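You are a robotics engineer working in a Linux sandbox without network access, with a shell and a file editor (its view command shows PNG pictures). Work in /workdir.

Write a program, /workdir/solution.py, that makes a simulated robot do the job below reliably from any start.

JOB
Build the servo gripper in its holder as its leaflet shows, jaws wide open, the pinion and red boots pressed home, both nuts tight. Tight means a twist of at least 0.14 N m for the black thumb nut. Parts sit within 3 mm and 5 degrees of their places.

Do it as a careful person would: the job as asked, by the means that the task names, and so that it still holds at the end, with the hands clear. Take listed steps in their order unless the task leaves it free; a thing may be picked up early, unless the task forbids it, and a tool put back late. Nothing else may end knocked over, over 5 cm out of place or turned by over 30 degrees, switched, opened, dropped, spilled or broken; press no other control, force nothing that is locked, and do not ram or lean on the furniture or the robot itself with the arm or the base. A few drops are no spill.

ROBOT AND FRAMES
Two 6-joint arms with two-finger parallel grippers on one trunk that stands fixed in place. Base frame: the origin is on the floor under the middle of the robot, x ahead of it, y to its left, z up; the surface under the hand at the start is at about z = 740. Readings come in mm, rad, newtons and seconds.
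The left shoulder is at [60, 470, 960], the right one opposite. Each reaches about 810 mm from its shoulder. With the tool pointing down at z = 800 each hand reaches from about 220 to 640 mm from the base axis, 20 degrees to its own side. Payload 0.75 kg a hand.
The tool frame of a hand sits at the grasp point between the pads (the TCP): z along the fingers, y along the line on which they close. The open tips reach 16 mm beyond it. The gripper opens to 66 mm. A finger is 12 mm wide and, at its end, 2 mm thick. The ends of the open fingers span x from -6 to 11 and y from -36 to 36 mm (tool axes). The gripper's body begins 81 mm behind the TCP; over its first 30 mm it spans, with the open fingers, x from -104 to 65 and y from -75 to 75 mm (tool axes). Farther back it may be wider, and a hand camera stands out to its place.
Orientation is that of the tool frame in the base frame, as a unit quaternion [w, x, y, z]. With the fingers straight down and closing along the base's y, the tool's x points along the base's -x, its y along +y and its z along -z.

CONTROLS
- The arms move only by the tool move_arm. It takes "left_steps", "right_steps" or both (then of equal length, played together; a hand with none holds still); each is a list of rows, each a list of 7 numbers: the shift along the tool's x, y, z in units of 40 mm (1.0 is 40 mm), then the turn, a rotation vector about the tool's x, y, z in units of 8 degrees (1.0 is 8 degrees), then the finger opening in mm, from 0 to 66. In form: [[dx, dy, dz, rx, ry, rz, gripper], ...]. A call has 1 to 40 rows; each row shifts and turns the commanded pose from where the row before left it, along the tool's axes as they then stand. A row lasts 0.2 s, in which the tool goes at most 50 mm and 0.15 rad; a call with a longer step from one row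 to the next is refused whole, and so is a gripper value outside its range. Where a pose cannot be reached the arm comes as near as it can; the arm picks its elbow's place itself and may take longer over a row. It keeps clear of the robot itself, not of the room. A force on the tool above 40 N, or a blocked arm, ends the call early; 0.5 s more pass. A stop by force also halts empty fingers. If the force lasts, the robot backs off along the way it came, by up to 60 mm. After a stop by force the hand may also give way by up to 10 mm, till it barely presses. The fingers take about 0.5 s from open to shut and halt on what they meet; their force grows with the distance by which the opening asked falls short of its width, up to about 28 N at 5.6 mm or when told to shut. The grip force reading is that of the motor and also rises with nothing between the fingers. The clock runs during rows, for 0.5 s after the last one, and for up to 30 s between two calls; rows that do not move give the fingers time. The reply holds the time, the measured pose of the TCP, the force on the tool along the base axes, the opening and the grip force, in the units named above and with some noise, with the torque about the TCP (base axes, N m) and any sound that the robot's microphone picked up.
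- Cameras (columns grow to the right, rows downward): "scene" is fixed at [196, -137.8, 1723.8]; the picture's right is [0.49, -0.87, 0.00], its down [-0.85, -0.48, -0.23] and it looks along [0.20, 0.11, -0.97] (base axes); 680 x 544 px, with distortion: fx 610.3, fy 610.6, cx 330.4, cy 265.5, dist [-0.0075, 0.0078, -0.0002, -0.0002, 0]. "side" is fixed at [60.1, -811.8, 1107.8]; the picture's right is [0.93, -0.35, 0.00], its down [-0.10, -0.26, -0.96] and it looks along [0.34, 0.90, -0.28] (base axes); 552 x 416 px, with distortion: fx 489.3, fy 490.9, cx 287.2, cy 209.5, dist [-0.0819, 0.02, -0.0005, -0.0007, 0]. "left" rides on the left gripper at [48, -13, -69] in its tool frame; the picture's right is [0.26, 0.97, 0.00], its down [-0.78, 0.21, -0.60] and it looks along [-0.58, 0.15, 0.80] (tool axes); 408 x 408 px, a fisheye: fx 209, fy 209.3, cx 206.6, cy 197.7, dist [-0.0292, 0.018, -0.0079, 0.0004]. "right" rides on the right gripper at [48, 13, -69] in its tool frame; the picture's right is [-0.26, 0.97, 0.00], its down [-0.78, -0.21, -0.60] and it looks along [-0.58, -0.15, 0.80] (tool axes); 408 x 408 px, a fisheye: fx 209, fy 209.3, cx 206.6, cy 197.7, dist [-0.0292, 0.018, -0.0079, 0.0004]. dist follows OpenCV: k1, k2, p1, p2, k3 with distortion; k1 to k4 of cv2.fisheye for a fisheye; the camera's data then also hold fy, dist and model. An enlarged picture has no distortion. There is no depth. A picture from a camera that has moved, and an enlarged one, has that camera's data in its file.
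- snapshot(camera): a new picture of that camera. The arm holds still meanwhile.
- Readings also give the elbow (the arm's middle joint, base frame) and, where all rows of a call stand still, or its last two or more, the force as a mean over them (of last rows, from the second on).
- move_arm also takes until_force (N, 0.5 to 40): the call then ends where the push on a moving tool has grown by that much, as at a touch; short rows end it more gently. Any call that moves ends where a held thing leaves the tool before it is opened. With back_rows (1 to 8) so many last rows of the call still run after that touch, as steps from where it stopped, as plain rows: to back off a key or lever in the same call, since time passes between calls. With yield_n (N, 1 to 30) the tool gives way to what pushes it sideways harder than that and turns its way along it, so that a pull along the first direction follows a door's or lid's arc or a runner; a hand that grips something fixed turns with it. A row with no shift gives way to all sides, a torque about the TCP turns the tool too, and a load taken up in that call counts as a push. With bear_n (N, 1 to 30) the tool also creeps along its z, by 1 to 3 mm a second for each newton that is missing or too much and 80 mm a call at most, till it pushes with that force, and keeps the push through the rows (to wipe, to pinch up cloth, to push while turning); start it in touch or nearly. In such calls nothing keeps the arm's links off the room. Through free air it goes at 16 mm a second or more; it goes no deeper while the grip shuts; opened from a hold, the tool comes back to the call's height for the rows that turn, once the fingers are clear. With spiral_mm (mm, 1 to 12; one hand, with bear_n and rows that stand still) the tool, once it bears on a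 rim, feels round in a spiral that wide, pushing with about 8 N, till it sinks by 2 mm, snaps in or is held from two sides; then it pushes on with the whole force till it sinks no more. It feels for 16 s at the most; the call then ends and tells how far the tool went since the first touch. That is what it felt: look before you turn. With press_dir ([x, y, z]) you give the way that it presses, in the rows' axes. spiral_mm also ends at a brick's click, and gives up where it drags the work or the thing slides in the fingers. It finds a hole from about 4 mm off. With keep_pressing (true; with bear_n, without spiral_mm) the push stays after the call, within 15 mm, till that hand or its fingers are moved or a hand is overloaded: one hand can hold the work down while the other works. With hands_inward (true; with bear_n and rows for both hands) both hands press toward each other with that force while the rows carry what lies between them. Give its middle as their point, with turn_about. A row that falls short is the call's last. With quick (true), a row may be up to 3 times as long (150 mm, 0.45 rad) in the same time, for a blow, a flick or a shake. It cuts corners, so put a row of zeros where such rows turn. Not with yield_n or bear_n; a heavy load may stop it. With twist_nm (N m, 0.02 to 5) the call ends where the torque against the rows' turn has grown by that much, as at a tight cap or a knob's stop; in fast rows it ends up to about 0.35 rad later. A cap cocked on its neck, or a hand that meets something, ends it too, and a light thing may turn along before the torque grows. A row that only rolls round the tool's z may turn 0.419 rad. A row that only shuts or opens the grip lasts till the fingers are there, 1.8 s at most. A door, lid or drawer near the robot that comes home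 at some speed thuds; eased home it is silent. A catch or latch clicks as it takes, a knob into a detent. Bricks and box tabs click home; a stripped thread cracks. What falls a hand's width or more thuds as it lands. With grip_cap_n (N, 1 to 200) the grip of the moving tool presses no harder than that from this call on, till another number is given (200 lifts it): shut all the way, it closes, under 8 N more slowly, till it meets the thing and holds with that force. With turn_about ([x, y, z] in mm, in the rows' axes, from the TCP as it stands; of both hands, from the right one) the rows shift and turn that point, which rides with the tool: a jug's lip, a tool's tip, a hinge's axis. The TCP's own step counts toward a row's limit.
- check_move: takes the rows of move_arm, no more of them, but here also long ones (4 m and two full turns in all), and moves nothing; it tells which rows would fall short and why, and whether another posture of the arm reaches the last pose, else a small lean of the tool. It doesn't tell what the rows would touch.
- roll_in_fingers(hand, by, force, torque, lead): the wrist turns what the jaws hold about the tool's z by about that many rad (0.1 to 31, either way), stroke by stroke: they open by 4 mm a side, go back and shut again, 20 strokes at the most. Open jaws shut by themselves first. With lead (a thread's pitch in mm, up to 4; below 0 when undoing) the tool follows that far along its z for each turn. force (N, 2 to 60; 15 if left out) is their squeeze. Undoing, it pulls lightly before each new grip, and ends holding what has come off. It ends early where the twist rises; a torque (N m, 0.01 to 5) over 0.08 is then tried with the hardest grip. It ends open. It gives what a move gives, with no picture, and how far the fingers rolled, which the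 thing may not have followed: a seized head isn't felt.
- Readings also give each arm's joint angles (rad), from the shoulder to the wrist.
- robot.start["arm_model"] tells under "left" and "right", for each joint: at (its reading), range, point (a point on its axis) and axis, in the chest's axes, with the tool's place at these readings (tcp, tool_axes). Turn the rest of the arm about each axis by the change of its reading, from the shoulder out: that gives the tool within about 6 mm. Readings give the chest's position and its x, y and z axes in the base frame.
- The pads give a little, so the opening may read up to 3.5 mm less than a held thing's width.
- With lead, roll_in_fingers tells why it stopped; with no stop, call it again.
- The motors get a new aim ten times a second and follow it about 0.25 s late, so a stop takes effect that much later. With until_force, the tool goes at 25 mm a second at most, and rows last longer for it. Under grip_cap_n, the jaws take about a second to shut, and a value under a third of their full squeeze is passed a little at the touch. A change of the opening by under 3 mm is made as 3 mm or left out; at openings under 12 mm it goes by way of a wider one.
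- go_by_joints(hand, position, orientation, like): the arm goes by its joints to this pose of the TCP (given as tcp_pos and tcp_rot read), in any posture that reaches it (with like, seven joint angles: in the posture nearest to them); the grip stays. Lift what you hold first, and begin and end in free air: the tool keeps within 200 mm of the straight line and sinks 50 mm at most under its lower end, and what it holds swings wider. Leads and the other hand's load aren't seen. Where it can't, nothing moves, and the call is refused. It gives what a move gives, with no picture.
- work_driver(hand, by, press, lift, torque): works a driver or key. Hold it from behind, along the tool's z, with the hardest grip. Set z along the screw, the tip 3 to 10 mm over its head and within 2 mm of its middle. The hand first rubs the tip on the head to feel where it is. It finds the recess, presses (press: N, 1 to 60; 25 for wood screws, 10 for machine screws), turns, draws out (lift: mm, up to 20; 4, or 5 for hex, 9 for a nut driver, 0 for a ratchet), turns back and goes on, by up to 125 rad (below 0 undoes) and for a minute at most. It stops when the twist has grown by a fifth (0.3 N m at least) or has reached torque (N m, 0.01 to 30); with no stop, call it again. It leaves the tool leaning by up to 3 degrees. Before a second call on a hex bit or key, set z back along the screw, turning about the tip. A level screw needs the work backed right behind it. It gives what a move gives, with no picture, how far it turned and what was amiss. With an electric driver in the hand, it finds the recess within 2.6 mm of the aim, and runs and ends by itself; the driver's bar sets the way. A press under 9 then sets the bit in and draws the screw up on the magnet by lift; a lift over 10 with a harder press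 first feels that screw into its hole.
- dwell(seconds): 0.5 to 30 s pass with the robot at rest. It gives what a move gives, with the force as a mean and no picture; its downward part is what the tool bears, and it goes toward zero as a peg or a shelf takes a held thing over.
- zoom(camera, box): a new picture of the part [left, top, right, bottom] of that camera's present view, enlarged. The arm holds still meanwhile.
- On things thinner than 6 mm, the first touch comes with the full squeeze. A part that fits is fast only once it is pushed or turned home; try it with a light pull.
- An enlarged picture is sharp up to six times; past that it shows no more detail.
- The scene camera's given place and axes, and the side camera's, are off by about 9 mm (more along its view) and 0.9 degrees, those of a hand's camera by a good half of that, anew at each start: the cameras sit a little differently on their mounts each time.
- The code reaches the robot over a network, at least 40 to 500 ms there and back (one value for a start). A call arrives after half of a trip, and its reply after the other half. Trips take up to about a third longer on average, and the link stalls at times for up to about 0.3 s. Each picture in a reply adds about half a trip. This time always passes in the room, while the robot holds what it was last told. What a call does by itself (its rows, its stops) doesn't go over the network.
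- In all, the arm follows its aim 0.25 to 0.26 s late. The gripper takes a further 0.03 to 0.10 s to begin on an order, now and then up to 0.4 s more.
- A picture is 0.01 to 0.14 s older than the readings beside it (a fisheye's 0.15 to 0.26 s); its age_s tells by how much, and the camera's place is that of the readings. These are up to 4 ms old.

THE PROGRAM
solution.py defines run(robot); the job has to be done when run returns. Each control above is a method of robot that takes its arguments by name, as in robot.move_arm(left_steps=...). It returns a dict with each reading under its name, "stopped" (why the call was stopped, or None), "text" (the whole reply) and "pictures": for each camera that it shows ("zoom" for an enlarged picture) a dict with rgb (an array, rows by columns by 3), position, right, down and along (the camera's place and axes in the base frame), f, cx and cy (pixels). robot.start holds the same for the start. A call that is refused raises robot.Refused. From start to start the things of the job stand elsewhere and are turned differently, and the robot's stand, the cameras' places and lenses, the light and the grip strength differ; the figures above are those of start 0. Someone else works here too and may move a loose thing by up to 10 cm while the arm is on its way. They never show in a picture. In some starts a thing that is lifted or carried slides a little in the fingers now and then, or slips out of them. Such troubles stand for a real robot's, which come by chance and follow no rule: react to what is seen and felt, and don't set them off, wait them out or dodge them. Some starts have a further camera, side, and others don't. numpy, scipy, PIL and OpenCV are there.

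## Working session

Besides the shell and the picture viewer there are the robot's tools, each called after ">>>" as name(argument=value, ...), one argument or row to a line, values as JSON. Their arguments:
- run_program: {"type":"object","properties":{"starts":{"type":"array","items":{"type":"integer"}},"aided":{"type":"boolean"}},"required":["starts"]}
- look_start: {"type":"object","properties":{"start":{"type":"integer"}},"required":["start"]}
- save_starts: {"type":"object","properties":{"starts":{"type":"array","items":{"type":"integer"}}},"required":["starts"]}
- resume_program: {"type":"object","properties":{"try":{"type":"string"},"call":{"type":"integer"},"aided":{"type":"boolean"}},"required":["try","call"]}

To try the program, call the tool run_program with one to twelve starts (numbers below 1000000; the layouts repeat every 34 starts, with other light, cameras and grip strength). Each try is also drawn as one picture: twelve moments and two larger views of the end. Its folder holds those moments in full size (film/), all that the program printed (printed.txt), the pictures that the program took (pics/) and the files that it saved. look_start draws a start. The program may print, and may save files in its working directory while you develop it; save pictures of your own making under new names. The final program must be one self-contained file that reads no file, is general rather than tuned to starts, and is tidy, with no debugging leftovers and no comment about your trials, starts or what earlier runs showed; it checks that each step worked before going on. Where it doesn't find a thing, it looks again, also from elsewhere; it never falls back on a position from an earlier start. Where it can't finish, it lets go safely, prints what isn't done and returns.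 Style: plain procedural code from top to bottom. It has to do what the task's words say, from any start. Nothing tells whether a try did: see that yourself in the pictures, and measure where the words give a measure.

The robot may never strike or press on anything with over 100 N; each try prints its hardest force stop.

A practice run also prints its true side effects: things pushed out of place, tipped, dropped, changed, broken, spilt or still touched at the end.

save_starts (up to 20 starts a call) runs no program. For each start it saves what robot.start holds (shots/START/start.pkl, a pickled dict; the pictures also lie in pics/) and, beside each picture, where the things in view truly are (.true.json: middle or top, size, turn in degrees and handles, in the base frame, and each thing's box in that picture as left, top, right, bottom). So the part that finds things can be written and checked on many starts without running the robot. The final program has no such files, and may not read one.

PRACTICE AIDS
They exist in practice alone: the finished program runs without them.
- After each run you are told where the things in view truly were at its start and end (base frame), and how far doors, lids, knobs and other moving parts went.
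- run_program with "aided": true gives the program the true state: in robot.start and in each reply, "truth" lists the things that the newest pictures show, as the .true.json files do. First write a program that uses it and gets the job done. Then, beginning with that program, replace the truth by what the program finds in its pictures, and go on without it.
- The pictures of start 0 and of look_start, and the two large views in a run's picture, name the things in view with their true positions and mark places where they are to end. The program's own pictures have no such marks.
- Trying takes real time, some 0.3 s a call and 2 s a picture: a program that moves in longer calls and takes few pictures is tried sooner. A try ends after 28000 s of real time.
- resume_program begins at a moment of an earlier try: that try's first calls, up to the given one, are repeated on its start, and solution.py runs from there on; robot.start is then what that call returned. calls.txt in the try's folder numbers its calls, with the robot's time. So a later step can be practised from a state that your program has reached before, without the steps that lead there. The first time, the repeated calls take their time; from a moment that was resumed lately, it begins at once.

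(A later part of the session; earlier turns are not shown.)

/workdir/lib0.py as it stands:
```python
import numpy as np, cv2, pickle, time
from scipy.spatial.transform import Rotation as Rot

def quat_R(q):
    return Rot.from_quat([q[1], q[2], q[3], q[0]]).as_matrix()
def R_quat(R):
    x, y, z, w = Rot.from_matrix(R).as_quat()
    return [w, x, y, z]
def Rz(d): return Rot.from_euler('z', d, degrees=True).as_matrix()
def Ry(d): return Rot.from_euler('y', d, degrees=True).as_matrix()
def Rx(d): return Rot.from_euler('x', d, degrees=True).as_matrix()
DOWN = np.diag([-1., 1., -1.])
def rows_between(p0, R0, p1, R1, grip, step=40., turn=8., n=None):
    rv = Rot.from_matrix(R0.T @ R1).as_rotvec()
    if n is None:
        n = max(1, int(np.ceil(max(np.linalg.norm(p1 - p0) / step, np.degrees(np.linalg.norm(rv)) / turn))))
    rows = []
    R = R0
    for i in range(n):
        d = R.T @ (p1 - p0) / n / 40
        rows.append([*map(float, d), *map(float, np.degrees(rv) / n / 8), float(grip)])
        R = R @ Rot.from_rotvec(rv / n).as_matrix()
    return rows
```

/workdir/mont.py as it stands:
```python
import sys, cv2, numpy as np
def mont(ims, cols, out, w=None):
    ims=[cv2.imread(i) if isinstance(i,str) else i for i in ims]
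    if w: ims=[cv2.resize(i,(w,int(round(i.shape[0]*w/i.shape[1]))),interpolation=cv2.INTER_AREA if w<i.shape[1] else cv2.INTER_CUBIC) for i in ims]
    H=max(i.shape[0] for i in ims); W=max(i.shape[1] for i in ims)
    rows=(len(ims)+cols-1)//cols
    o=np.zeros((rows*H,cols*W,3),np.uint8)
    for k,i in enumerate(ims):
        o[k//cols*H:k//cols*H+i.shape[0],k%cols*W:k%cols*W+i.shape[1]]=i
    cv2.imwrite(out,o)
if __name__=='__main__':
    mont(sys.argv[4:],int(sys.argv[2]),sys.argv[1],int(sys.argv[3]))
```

View /workdir/v/a.png

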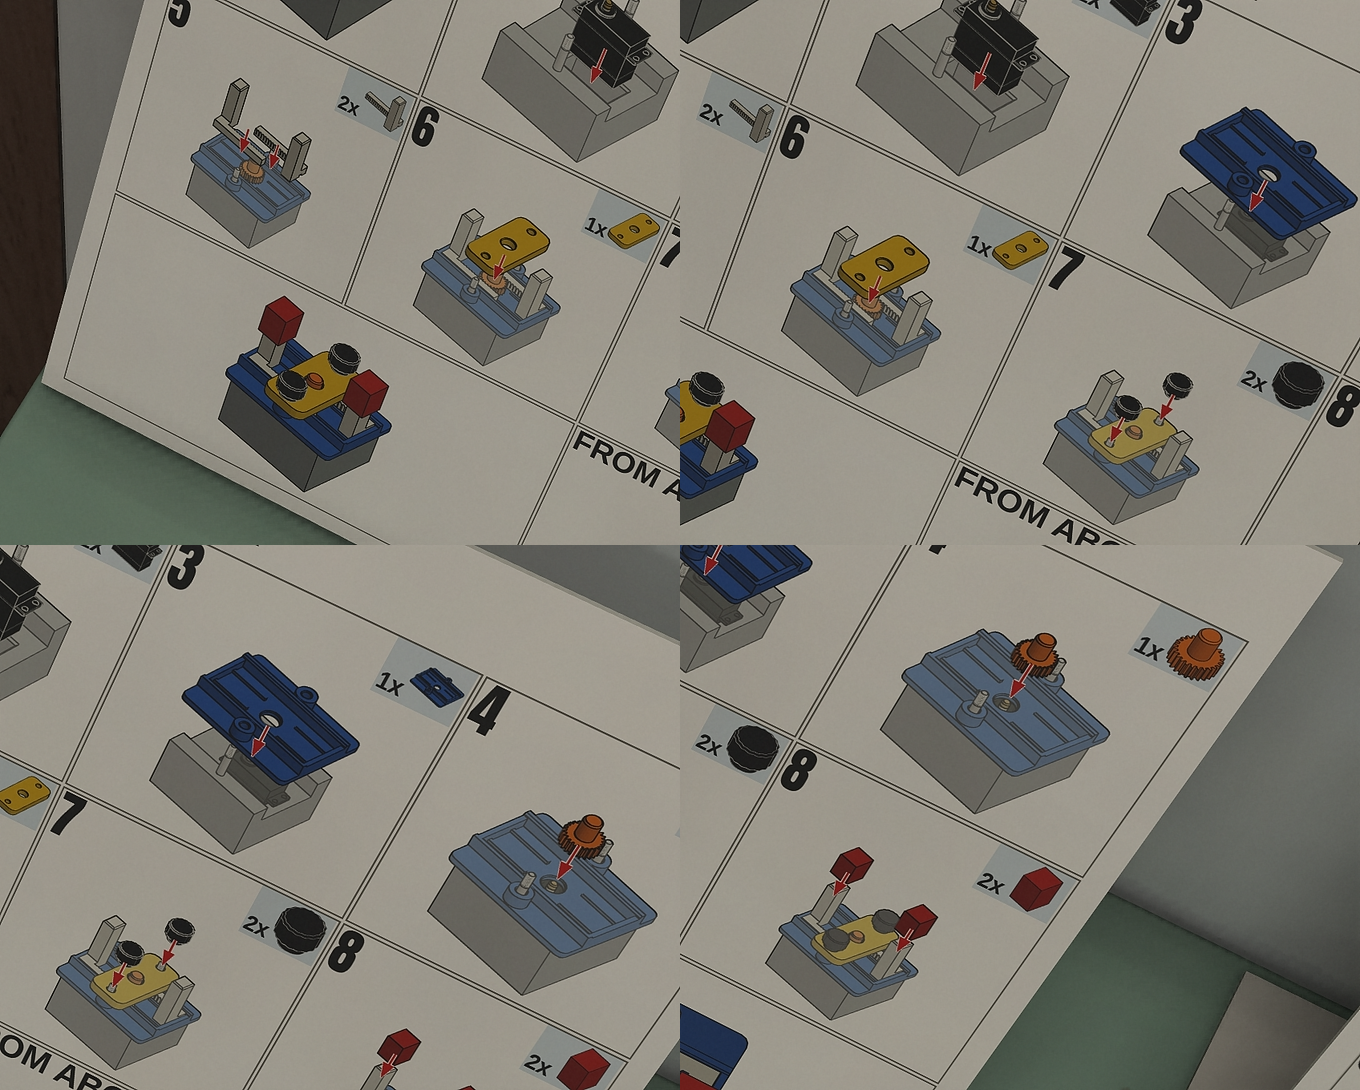

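View /workdir/v/b.png

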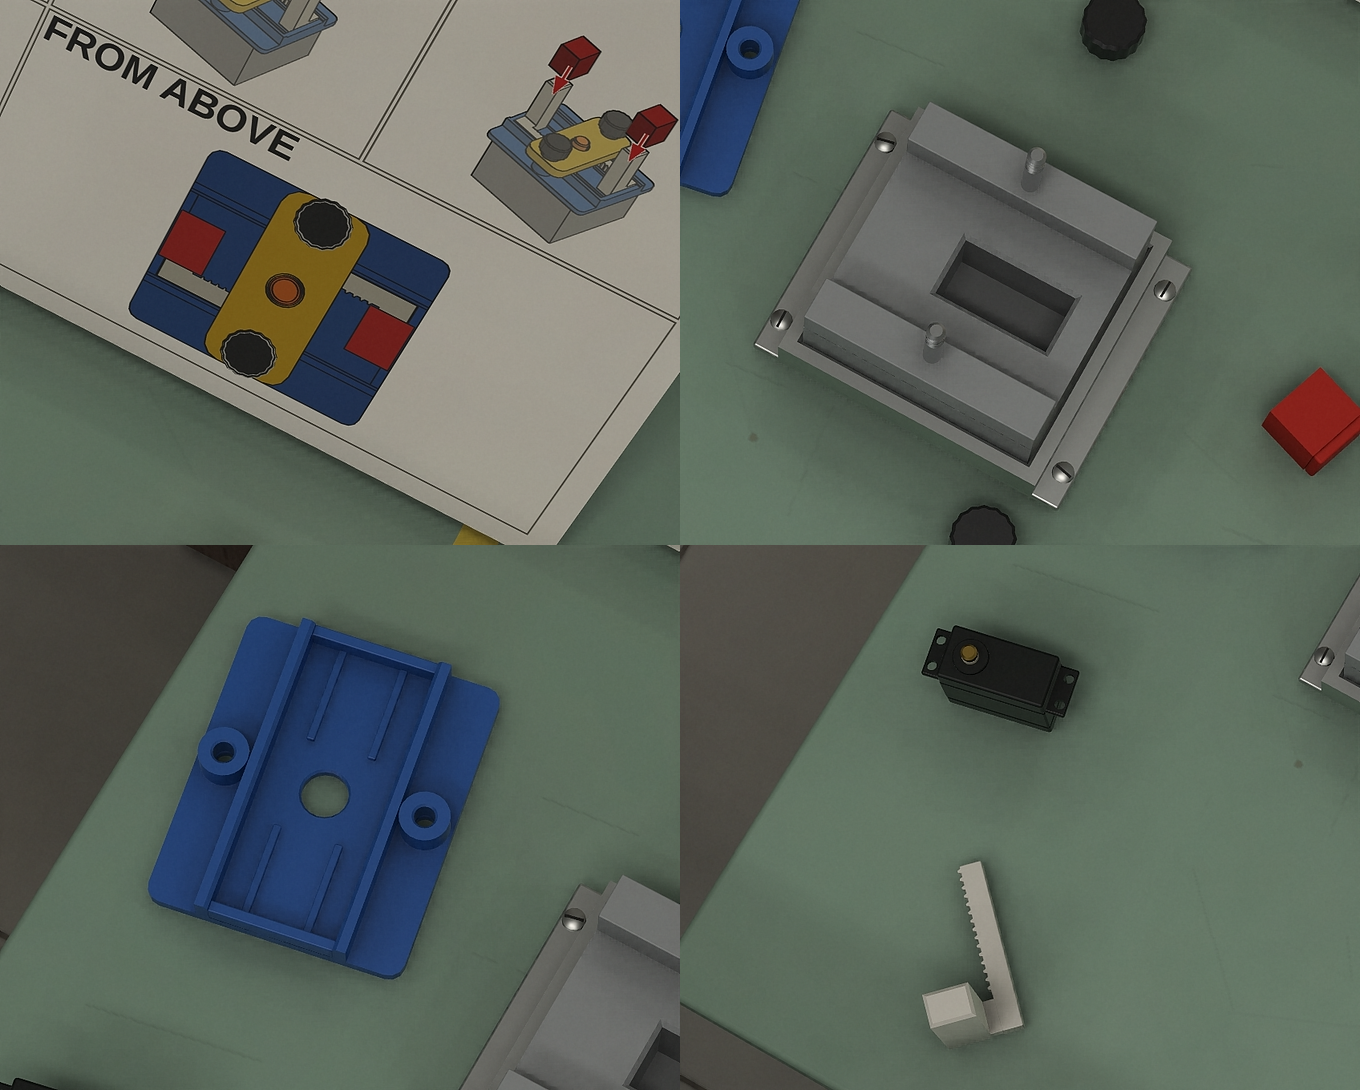

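View /workdir/v/c.png

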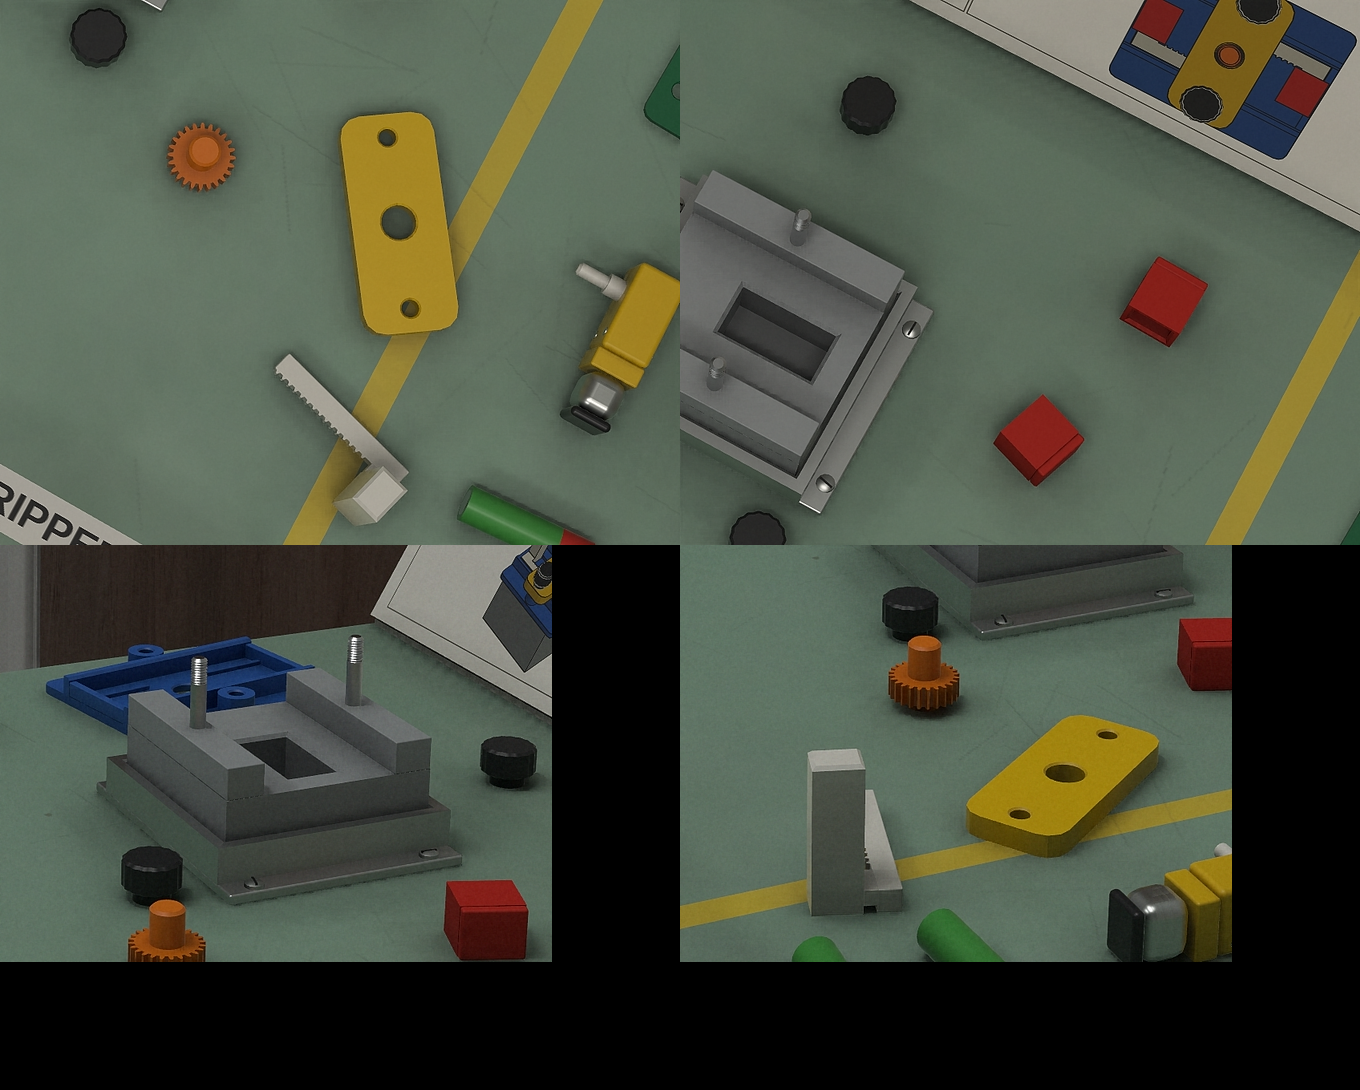

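View /workdir/v/d.png

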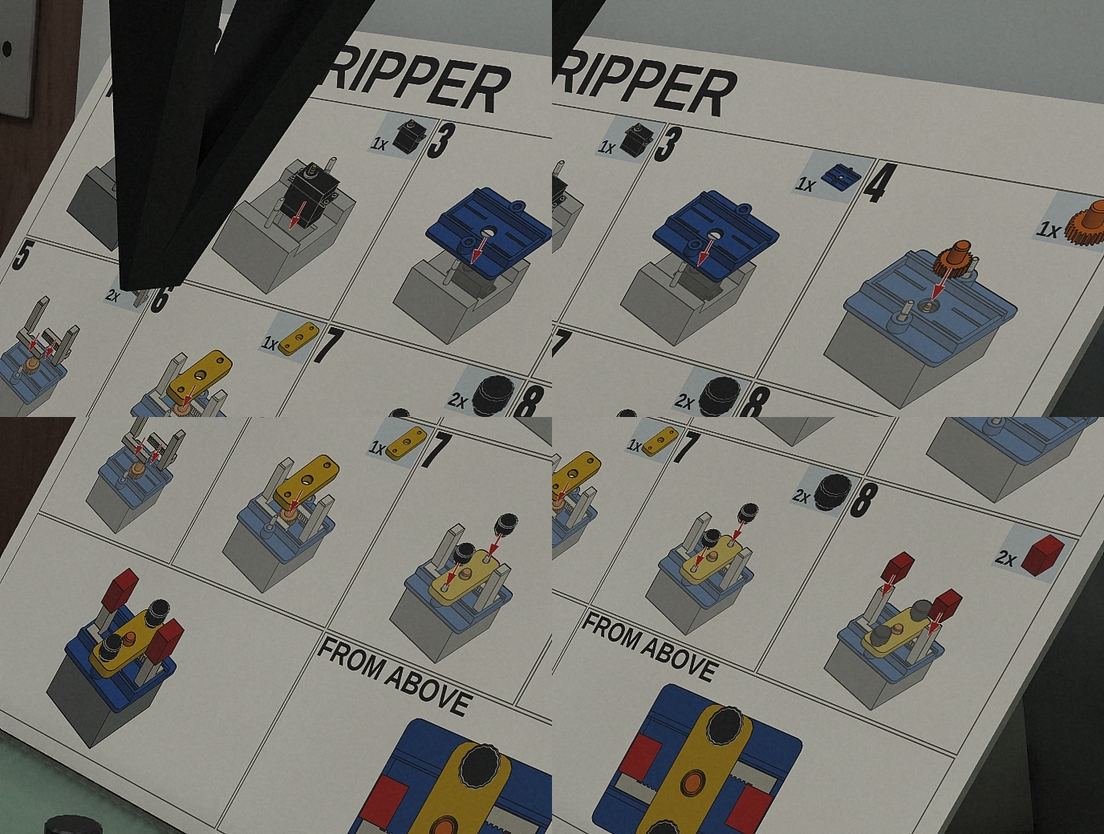

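```bash
cd /workdir; cat > lay.py <<'EOF'
import json,glob,pickle,numpy as np,sys
for s in sorted(int(x.split('/')[1]) for x in glob.glob('shots/*')):
    th={}
    for f in glob.glob(f'shots/{s}/pics/*.true.json'):
        for t in json.load(open(f))['things']:
            th[(t['name'],tuple(t['centre']))]=t
    d=pickle.load(open(f'shots/{s}/start.pkl','rb'))
    print('---',s,'side' in d, d['scene']['position'], d['scene']['along'], d['scene']['f'], d['left_tcp_pos'],d['right_tcp_pos'],d['chest position'])
    keep=('gripper','guide','rack','pinion','finger','black')
    print('; '.join(f"{t['name'].split()[-1]} {[int(x) for x in t['centre']]} {t['yaw']:.0f}"+(f"/{t['tilt']}" if t['tilt'] else '') for k,t in sorted(th.items()) if t['name'].startswith(keep)))
EOF
python3 lay.py; python3 mont.py v/a.png 4 450 $(for i in 1 2 3 4 5 6 7 8 9 10 11 12; do echo shots/$i/pics/000_scene.png; done)
```

```text
Traceback (most recent call last):
  File "/workdir/lay.py", line 8, in <module>
    print('---',s,'side' in d, d['scene']['position'], d['scene']['along'], d['scene']['f'], d['left_tcp_pos'],d['right_tcp_pos'],d['chest position'])
                               ~^^^^^^^^^
KeyError: 'scene'
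```

View /workdir/v/a.png

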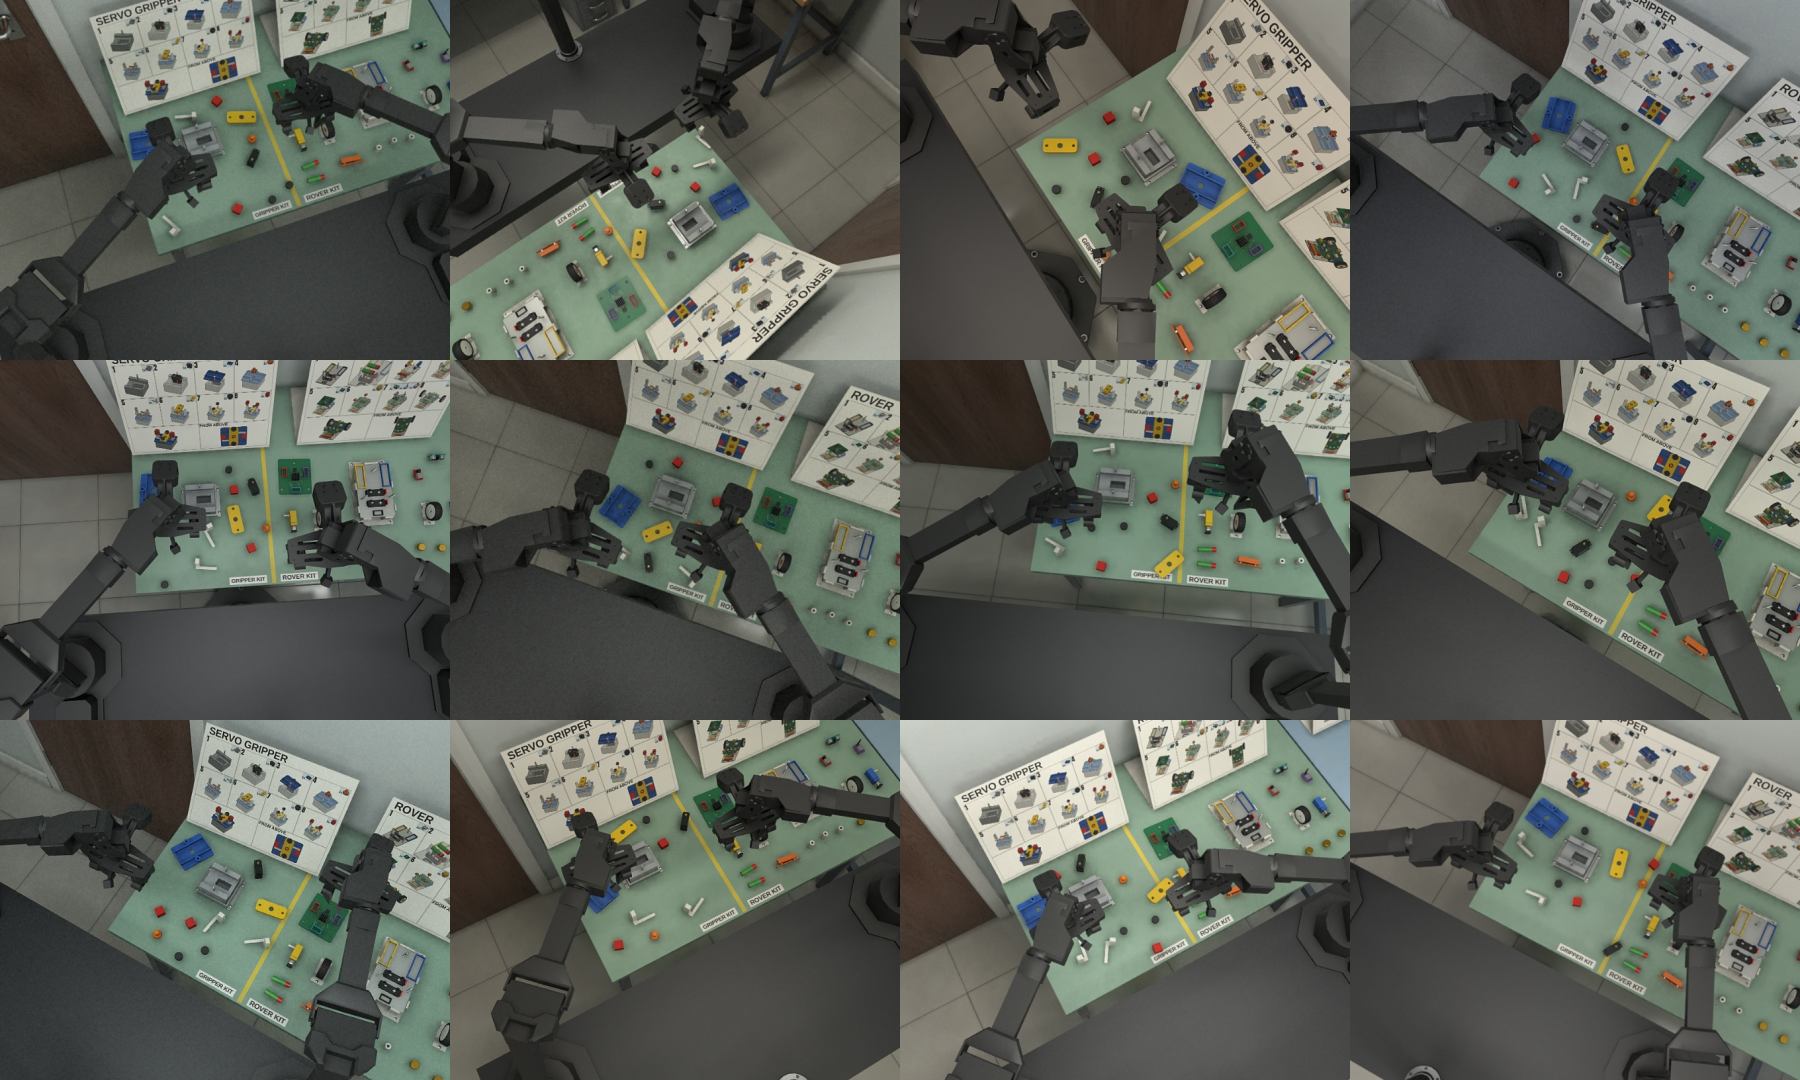

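```bash
cd /workdir; sed -i "s/'side' in d, d\['scene'\]\['position'\], d\['scene'\]\['along'\], d\['scene'\]\['f'\]/'side' in d['pictures'], d['pictures']['scene']['position'], d['pictures']['scene']['along'], d['pictures']['scene']['f'],d['pictures']['scene']['rgb'].shape,d['pictures']['left']['rgb'].shape,d['pictures']['left']['f']/" lay.py; python3 lay.py
```

```text
--- 0 True [ 196.  -137.8 1723.8] [ 0.2037  0.1147 -0.9723] 610.3 (544, 680, 3) (408, 408, 3) 209.0 [285.2, 42.7, 1061.3] [356.4, -216.0, 1016.2] [0.1, 0.0, 959.9]
nut [414, -97, 748] -86; nut [594, -50, 748] -105; boot [503, -173, 749] 71/90; boot [578, -190, 749] 178/90; cover [408, -231, 744] 125; housing [485, -55, 778] -90; servo [381, 93, 761] -78; plate [519, 86, 746] 10; pinion [393, -153, 752] -139; jaw [290, 56, 765] -135; jaw [321, -243, 765] -106
--- 1 True [ -16.6  117.1 2037.7] [ 0.2892 -0.099  -0.9521] 736.2 (544, 680, 3) (408, 408, 3) 209.0 [271.4, 97.9, 1077.7] [358.5, -213.9, 990.5] [0.1, 0.1, 959.9]
nut [268, -138, 748] 146; nut [292, -197, 748] -3; boot [274, -40, 749] -42/90; boot [596, -90, 749] -62/90; cover [528, -142, 744] -18; servo [393, -128, 761] -44; plate [536, 136, 746] -98; pinion [453, -147, 752] -161; jaw [288, 150, 765] -150; jaw [572, 13, 765] -103
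--- 2 True [ 611.8 -159.3 1701. ] [-0.2731  0.1998 -0.941 ] 491.6 (544, 680, 3) (408, 408, 3) 209.0 [330.3, 124.7, 999.7] [334.4, -111.1, 985.7] [0.1, -0.0, 959.9]
nut [312, 57, 748] -32; nut [521, -109, 748] -80; boot [287, 3, 749] 113/90; boot [399, 72, 749] -171/90; cover [440, -165, 744] -132; housing [485, -5, 778] -90; servo [377, -57, 761] -120; plate [494, 130, 746] -96; pinion [356, -218, 752] -147; jaw [289, 196, 765] -169; jaw [359, 136, 765] 73
--- 3 True [ 266.1 -122.7 1694.3] [ 0.1561  0.2336 -0.9597] 611.3 (544, 680, 3) (408, 408, 3) 209.0 [350.3, 227.6, 1058.6] [345.1, -70.6, 964.4] [0.1, -0.1, 959.9]
nut [304, 151, 748] -122; nut [452, 77, 748] 27; boot [421, 164, 749] -95/90; boot [513, 234, 749] 177/90; cover [371, 242, 744] 56; housing [535, 95, 778] -90; servo [372, 76, 761] -143; plate [597, -35, 746] -62; pinion [314, -39, 752] -87; jaw [428, -77, 765] -157; jaw [595, 208, 765] -149
--- 4 True [ 292.  -113.4 1722.3] [ 0.1237  0.0839 -0.9888] 506.3 (544, 680, 3) (408, 408, 3) 209.0 [393.5, 135.8, 964.9] [365.2, -202.1, 1014.8] [0.1, -0.0, 960.0]
nut [335, -107, 748] -160; nut [641, -72, 748] 122; boot [317, 101, 749] 92/90; boot [459, 128, 749] 67/90; cover [561, -126, 744] -41; housing [535, -5, 778] -90; servo [351, -174, 761] -81; plate [561, 111, 746] 19; pinion [470, -214, 752] -145; jaw [366, 22, 765] -112; jaw [412, -67, 765] 21
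--- 5 True [ 230.1  110.7 1717.7] [ 0.1548 -0.0105 -0.9879] 516.5 (544, 680, 3) (408, 408, 3) 209.0 [363.7, 204.4, 1003.5] [275.1, -86.0, 1072.2] [-0.1, 0.0, 960.0]
nut [245, 263, 748] -110; nut [577, 54, 748] -40; boot [335, 5, 749] 18/90; boot [513, 43, 749] 4/90; cover [424, 45, 744] -82; housing [485, 145, 778] -90; servo [515, -15, 761] -161; plate [530, 284, 746] 174; pinion [391, -44, 752] 114; jaw [295, 140, 765] 83; jaw [378, 118, 765] 25
--- 6 True [ 254.8  -59.5 1736.5] [ 0.1237  0.0414 -0.9915] 541.7 (544, 680, 3) (408, 408, 3) 209.0 [270.8, 101.4, 1061.5] [331.0, -122.1, 1045.4] [0.1, -0.1, 959.9]
nut [375, -84, 748] -36; nut [551, 89, 748] -120; boot [512, -130, 749] -58/90; boot [583, 14, 749] 71/90; cover [375, 2, 744] -138; housing [485, -5, 778] -90; servo [284, -4, 761] 27; plate [410, 127, 746] -15; pinion [428, -101, 752] -39; jaw [283, -114, 765] -113; jaw [290, 87, 765] -107
--- 7 True [ 125.2 -108.1 1706.6] [ 0.2825  0.0296 -0.9588] 547.5 (544, 680, 3) (408, 408, 3) 209.0 [351.0, 25.2, 996.2] [391.7, -274.5, 1068.4] [0.1, -0.1, 960.0]
nut [409, -4, 748] 36; nut [422, -93, 748] -108; boot [304, -43, 749] 79/90; boot [513, -165, 749] 31/90; cover [328, -224, 744] -134; housing [535, -55, 778] -90; servo [442, -216, 761] -120; plate [464, 88, 746] -159; pinion [561, -228, 752] -68; jaw [345, 95, 765] -114; jaw [646, -13, 765] -75
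--- 8 True [ 139.2 -127.8 1696.9] [ 0.2729  0.1588 -0.9488] 597.3 (544, 680, 3) (408, 408, 3) 209.0 [337.6, 103.1, 1034.4] [318.2, -152.8, 1048.2] [-0.1, -0.1, 960.1]
nut [305, -55, 748] -122; nut [384, -76, 748] 70; boot [289, 6, 749] -174/90; boot [370, -148, 749] -160/90; cover [566, -118, 744] -99; housing [485, 45, 778] -90; servo [370, 6, 761] 152; plate [502, 174, 746] -177; pinion [559, -35, 752] -14; jaw [357, 111, 765] 41; jaw [389, 195, 765] -139
--- 9 True [  -5.4 -336.4 1982.9] [ 0.3389  0.2001 -0.9193] 736.2 (544, 680, 3) (408, 408, 3) 209.0 [282.5, 60.4, 1061.0] [467.8, -375.3, 1028.0] [0.0, -0.0, 960.1]
nut [255, -61, 748] 167; nut [302, -113, 748] 18; boot [337, 51, 749] 146/90; boot [350, -40, 749] -122/90; cover [495, -210, 744] -172; servo [579, -124, 761] -145; plate [544, 72, 746] 151; pinion [279, 22, 752] 161; jaw [375, -97, 765] -10; jaw [386, -223, 765] -54
--- 10 True [  -5.2  248.3 2000.5] [ 0.3025 -0.1617 -0.9393] 736.2 (544, 680, 3) (408, 408, 3) 209.0 [381.4, 168.2, 991.4] [322.8, -142.5, 1014.0] [-0.1, 0.2, 960.1]
nut [575, 193, 748] 1; nut [597, -42, 748] -75; boot [304, 192, 749] 72/90; boot [509, -50, 749] 96/90; cover [595, 35, 744] -166; housing [485, 45, 778] -90; servo [537, -135, 761] 142; plate [469, 179, 746] -165; pinion [283, 96, 752] 136; jaw [309, -38, 765] 118; jaw [346, 99, 765] 89
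--- 11 True [  39.3  200.9 2044.6] [ 0.2838 -0.1565 -0.946 ] 736.2 (544, 680, 3) (408, 408, 3) 209.0 [321.2, 148.1, 1039.6] [262.3, -120.7, 1082.9] [-0.1, 0.1, 960.0]
nut [338, -88, 748] -105; nut [352, 5, 748] 51; boot [265, -53, 749] 171/90; boot [590, 100, 749] -159/90; cover [407, -147, 744] -165; housing [485, 45, 778] -90; servo [588, 18, 761] -37; plate [525, 187, 746] -88; pinion [488, -68, 752] 6; jaw [318, 67, 765] -32; jaw [359, 139, 765] 172
--- 12 True [  99.9 -224.1 2057.6] [ 0.205   0.1026 -0.9734] 736.2 (544, 680, 3) (408, 408, 3) 209.0 [281.6, 62.1, 1061.4] [387.3, -332.6, 1051.1] [0.2, 0.0, 960.0]
nut [397, -43, 748] -88; nut [569, -37, 748] -123; boot [375, -113, 749] 109/90; boot [571, -255, 749] -108/90; cover [529, -166, 744] -78; servo [301, -257, 761] 148; plate [557, 80, 746] 78; pinion [506, -251, 752] 106; jaw [331, -4, 765] -85; jaw [452, 85, 765] 73
--- 13 True [ 225.2 -281.4 1709.2] [ 0.136   0.2214 -0.9656] 613.6 (544, 680, 3) (408, 408, 3) 209.0 [350.3, 35.9, 992.3] [460.5, -378.4, 996.5] [-0.0, 0.0, 960.0]
nut [458, -268, 748] -179; nut [591, -104, 748] -140; boot [287, -47, 749] 153/90; boot [343, -139, 749] 179/90; cover [569, -225, 744] -67; housing [485, -55, 778] -90; servo [335, -252, 761] -72; plate [449, 81, 746] -98; pinion [333, -69, 752] -17; jaw [291, 48, 765] 8; jaw [550, 50, 765] 174
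--- 14 True [  24.    69.2 1699.8] [ 0.3478  0.0465 -0.9364] 594.8 (544, 680, 3) (408, 408, 3) 209.0 [372.4, 308.8, 1092.4] [276.6, -82.9, 1063.2] [-0.1, 0.1, 960.0]
nut [304, 183, 748] -126; nut [403, -60, 748] -95; boot [276, 82, 749] 151/90; boot [529, -28, 749] 174/90; cover [314, -43, 744] -63; housing [485, 95, 778] -90; servo [360, 112, 761] 131; plate [572, 236, 746] -72; pinion [593, -17, 752] -53; jaw [309, 242, 765] -158; jaw [386, 210, 765] 66
--- 15 True [ 235.7  -21.2 1746.3] [ 0.1628 -0.0879 -0.9827] 609.5 (544, 680, 3) (408, 408, 3) 209.0 [346.5, 57.9, 963.7] [423.7, -392.2, 1035.5] [-0.2, -0.1, 959.9]
nut [320, 114, 748] 141; nut [608, 100, 748] -99; boot [392, -239, 749] -21/90; boot [442, -270, 749] -92/90; cover [428, -169, 744] -107; housing [485, -55, 778] -90; servo [574, 47, 761] 17; plate [364, 0, 746] -96; pinion [300, -201, 752] 34; jaw [300, -114, 765] -112; jaw [563, -176, 765] 53
--- 16 True [ 228.4 -237.4 1686.5] [ 0.2705  0.1807 -0.9456] 636.0 (544, 680, 3) (408, 408, 3) 209.0 [287.2, 19.8, 1043.9] [480.2, -358.7, 988.6] [0.2, 0.2, 960.0]
nut [465, 53, 748] 105; nut [559, 98, 748] -64; boot [390, -86, 749] 79/90; boot [609, -259, 749] -62/90; cover [543, -205, 744] 175; servo [423, -5, 761] 169; plate [350, -173, 746] 14; pinion [647, -167, 752] -160; jaw [333, 43, 765] -29; jaw [461, -191, 765] 167
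--- 17 True [ 542.1 -186.2 1643. ] [-0.1434  0.3081 -0.9405] 663.5 (544, 680, 3) (408, 408, 3) 209.0 [320.2, 148.6, 1018.3] [273.5, -91.0, 1079.4] [-0.1, 0.1, 960.0]
nut [437, -72, 748] -37; nut [603, -91, 748] -37; boot [429, -136, 749] 83/90; boot [496, 147, 749] -116/90; cover [419, 200, 744] 73; housing [485, 45, 778] -90; servo [504, -93, 761] -35; plate [279, 49, 746] 179; pinion [346, -39, 752] -55; jaw [385, 110, 765] -69; jaw [577, 39, 765] 83
--- 18 True [  45.1 -247.3 2041.9] [ 0.2932  0.1147 -0.9492] 736.2 (544, 680, 3) (408, 408, 3) 209.0 [351.5, 2.1, 963.3] [388.1, -276.1, 1029.2] [-0.0, 0.1, 960.0]
nut [336, 83, 748] 121; nut [621, -239, 748] 163; boot [317, -214, 749] -28/90; boot [564, -190, 749] 145/90; cover [372, 21, 744] -107; housing [535, -55, 778] -90; servo [439, -246, 761] -2; plate [591, 90, 746] -94; pinion [400, -174, 752] 126; jaw [320, -149, 765] 64; jaw [419, -53, 765] 171
--- 19 True [ 307.   -67.8 1699.3] [ 0.1816  0.0576 -0.9817] 581.9 (544, 680, 3) (408, 408, 3) 209.0 [273.2, 92.0, 1062.1] [311.1, -167.2, 1043.9] [0.1, 0.2, 959.9]
nut [378, 163, 748] 36; nut [390, 11, 748] -119; boot [388, -183, 749] 49/90; boot [570, -105, 749] -153/90; cover [514, -184, 744] -46; housing [585, -5, 778] -90; servo [426, -51, 761] -155; plate [653, 136, 746] -76; pinion [681, -106, 752] -152; jaw [433, 118, 765] -98; jaw [492, 122, 765] -114
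```

```bash
cd /workdir; cat > lay2.py <<'EOF'
import json,glob,pickle,numpy as np,sys
np.set_printoptions(precision=0,suppress=True,linewidth=200)
for s in sorted(int(x.split('/')[1]) for x in glob.glob('shots/*')):
    th={}
    for f in glob.glob(f'shots/{s}/pics/*.true.json'):
        for t in json.load(open(f))['things']:
            th[(t['name'],tuple(t['centre']))]=t
    d=pickle.load(open(f'shots/{s}/start.pkl','rb'))
    am=d['arm_model']
    sh={h:np.array(am[h]['point'][1])+d['chest position'] for h in am}
    L=[np.linalg.norm(np.array(am['left']['point'][a])-am['left']['point'][b]) for a,b in((1,3),(3,5))]+[np.linalg.norm(np.array(am['left']['point'][5])-am['left']['tcp'])]
    print('---',s,sh,np.array(L), [d['pictures'][c]['position'] for c in ('side',)])
    keep=('gripper','guide','rack','pinion','finger','black')
    print('; '.join(f"{t['name'].split()[-1]} "+'/'.join('%.0f'%np.linalg.norm((np.array(t['centre'])-sh[h])[:2]) for h in ('left','right')) for k,t in sorted(th.items()) if t['name'].startswith(keep)))
EOF
python3 lay2.py
```

```text
--- 0 {'left': array([ 60., 470., 960.]), 'right': array([  60., -470.,  960.])} [306. 300. 200.] [array([  60., -812., 1108.])]
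nut 668/514; nut 745/679; boot 781/533; boot 839/589; cover 783/422; housing 675/594; servo 495/648; plate 598/721; pinion 706/460; jaw 474/574; jaw 759/346
--- 1 {'left': array([ 60., 470., 960.]), 'right': array([  60., -470.,  960.])} [306. 300. 200.] [array([  65.,  715., 1199.])]
nut 643/392; nut 706/358; boot 553/480; boot 775/657; cover 770/571; servo 685/477; plate 581/770; pinion 732/509; jaw 393/660; jaw 686/704
--- 2 {'left': array([ 60., 470., 960.]), 'right': array([  60., -470.,  960.])} [306. 300. 200.] [array([  -11., -1070.,  1338.])]
nut 484/584; nut 740/585; boot 519/525; boot 523/639; cover 740/487; housing 637/630; servo 615/521; plate 551/740; pinion 749/389; jaw 357/704; jaw 448/676
--- 3 {'left': array([ 60., 470., 960.]), 'right': array([  60., -470.,  960.])} [306. 300. 200.] [array([ -54., 1122., 1148.])]
nut 401/667; nut 555/673; boot 473/730; boot 511/837; cover 385/777; housing 605/738; servo 502/629; plate 737/691; pinion 569/500; jaw 659/538; jaw 596/864
--- 4 {'left': array([ 60., 470., 960.]), 'right': array([  60., -470.,  960.])} [306. 300. 200.] [array([   7.,  958., 1380.])]
nut 639/455; nut 794/704; boot 450/626; boot 525/719; cover 779/608; housing 672/665; servo 707/415; plate 616/767; pinion 797/483; jaw 542/579; jaw 642/535
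--- 5 {'left': array([ 60., 470., 960.]), 'right': array([  60., -470.,  960.])} [306. 300. 200.] [array([ 104.,  846., 1179.])]
nut 278/756; nut 664/736; boot 540/549; boot 623/684; cover 560/631; housing 535/748; servo 665/644; plate 506/889; pinion 611/540; jaw 405/654; jaw 474/669
--- 6 {'left': array([ 60., 470., 960.]), 'right': array([  60., -470.,  960.])} [306. 300. 200.] [array([  76.,  723., 1226.])]
nut 637/498; nut 621/744; boot 751/566; boot 694/713; cover 564/567; housing 637/630; servo 524/517; plate 490/692; pinion 679/521; jaw 625/420; jaw 447/603
--- 7 {'left': array([ 60., 470., 960.]), 'right': array([  60., -470.,  960.])} [306. 300. 200.] [array([ 224.,  724., 1089.])]
nut 588/582; nut 669/523; boot 568/492; boot 780/546; cover 744/364; housing 708/631; servo 785/459; plate 556/689; pinion 859/556; jaw 471/633; jaw 759/743
--- 8 {'left': array([ 60., 470., 960.]), 'right': array([  60., -470.,  960.])} [306. 300. 200.] [array([ 109., -691., 1213.])]
nut 579/482; nut 635/510; boot 517/528; boot 691/447; cover 776/617; housing 601/668; servo 558/568; plate 532/781; pinion 710/662; jaw 466/653; jaw 429/742
--- 9 {'left': array([ 60., 470., 960.]), 'right': array([  60., -470.,  960.])} [306. 300. 200.] [array([  74., -823., 1138.])]
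nut 566/453; nut 631/431; boot 502/590; boot 587/519; cover 807/507; servo 789/624; plate 627/727; pinion 499/539; jaw 649/488; jaw 766/409
--- 10 {'left': array([ 60., 470., 960.]), 'right': array([  60., -470.,  960.])} [306. 300. 200.] [array([  94., -692., 1136.])]
nut 585/839; nut 742/687; boot 370/705; boot 687/615; cover 690/736; housing 601/668; servo 771/583; plate 502/767; pinion 436/608; jaw 566/498; jaw 469/637
--- 11 {'left': array([ 60., 470., 960.]), 'right': array([  60., -470.,  960.])} [306. 300. 200.] [array([  22., -668., 1238.])]
nut 624/472; nut 549/558; boot 562/465; boot 647/778; cover 708/474; housing 601/668; servo 695/719; plate 544/805; pinion 688/587; jaw 479/596; jaw 446/678
--- 12 {'left': array([ 60., 470., 960.]), 'right': array([  60., -470.,  960.])} [306. 300. 200.] [array([ 260.,  640., 1257.])]
nut 614/544; nut 718/668; boot 663/476; boot 887/554; cover 790/559; servo 766/321; plate 632/741; pinion 848/497; jaw 546/539; jaw 549/679
--- 13 {'left': array([ 60., 470., 960.]), 'right': array([  60., -470.,  960.])} [306. 300. 200.] [array([  168., -1241.,  1154.])]
nut 838/446; nut 782/645; boot 565/480; boot 672/435; cover 861/565; housing 675/594; servo 773/351; plate 550/674; pinion 604/485; jaw 481/567; jaw 645/714
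--- 14 {'left': array([ 60., 470., 960.]), 'right': array([  60., -470.,  960.])} [306. 300. 200.] [array([ 294., -670., 1223.])]
nut 377/697; nut 631/535; boot 444/593; boot 684/644; cover 573/497; housing 567/707; servo 467/655; plate 563/872; pinion 722/700; jaw 338/754; jaw 417/754
--- 15 {'left': array([ 60., 470., 960.]), 'right': array([  60., -470.,  960.])} [306. 300. 200.] [array([  34., -853., 1206.])]
nut 441/639; nut 661/791; boot 783/405; boot 833/431; cover 737/476; housing 676/594; servo 666/729; plate 560/560; pinion 713/361; jaw 631/430; jaw 819/583
--- 16 {'left': array([ 60., 470., 960.]), 'right': array([  60., -470.,  960.])} [306. 300. 200.] [array([ 143.,  926., 1281.])]
nut 581/661; nut 622/756; boot 647/506; boot 913/588; cover 830/551; servo 598/590; plate 705/415; pinion 866/660; jaw 507/581; jaw 773/488
--- 17 {'left': array([ 60., 470., 960.]), 'right': array([  60., -470.,  960.])} [306. 300. 200.] [array([ 202.,  771., 1052.])]
nut 660/548; nut 781/662; boot 710/498; boot 543/755; cover 449/760; housing 601/668; servo 717/582; plate 475/563; pinion 584/517; jaw 485/665; jaw 673/726
--- 18 {'left': array([ 60., 470., 960.]), 'right': array([  60., -470.,  960.])} [306. 300. 200.] [array([  -85., -1127.,  1144.])]
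nut 475/618; nut 904/607; boot 731/363; boot 831/577; cover 547/582; housing 708/631; servo 810/440; plate 653/772; pinion 728/451; jaw 671/413; jaw 634/550
--- 19 {'left': array([ 60., 470., 960.]), 'right': array([  60., -470.,  960.])} [306. 300. 200.] [array([ 286., -769., 1085.])]
nut 442/708; nut 565/583; boot 731/436; boot 769/627; cover 796/536; housing 708/701; servo 637/556; plate 681/848; pinion 847/720; jaw 513/696; jaw 555/733
```

```bash
cd /workdir; cat lib0.py > solution.py; cat >> solution.py <<'EOF'

def run(robot):
    import os
    s = robot.start
    print(os.getcwd(), os.cpu_count(), time.time())
    cmd = {h: [np.array(s[h + '_tcp_pos']), quat_R(s[h + '_tcp_rot'])] for h in ('left', 'right')}
    def go(h, p, R, g=66):
        rows = rows_between(*cmd[h], np.array(p, float), R, g)
        t=time.time()
        r = robot.move_arm(**{h + '_steps': rows})
        cmd[h] = [np.array(p, float), R]
        print(h, p, len(rows), round(time.time()-t,2), r['time'], r[h+'_tcp_pos'], r[h+'_tcp_rot'], r['stopped'])
        return r
    def shot(c, box=None):
        t=time.time()
        r = robot.zoom(camera=c, box=box) if box else robot.snapshot(camera=c)
        p = list(r['pictures'].values())[0]
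        print('shot', c, box, round(time.time()-t,2), r['text'], {k: (v if k != 'rgb' else v.shape) for k, v in p.items()})
        return r
    go('left', [300, 330, 1050], DOWN)
    r = shot('scene')
    H = [t for t in r['truth'] if t['name']=='gripper housing']
    print(r['truth'][:2])
    H = np.array(H[0]['centre']) if H else np.array([485.,-55,778])
    go('right', H+[0,0,140], Rz(45) @ Ry(-20) @ DOWN)
    go('right', H+[0,0,80], Rz(45) @ Ry(-20) @ DOWN)
    shot('right')
    shot('right',[104,104,304,304])
    shot('right',[0,0,408,408])
    shot('right',[0,150,150,300])
    go('right', H+[0,0,80], Rz(45) @ Ry(-20) @ DOWN, 20)
    shot('right')
    shot('right',[104,104,304,304])
    go('right', H+[0,0,80], Rz(45) @ Ry(-20) @ DOWN, 0)
    shot('right',[104,104,304,304])
    print(time.time())
EOF
```

```text
(no output)
```

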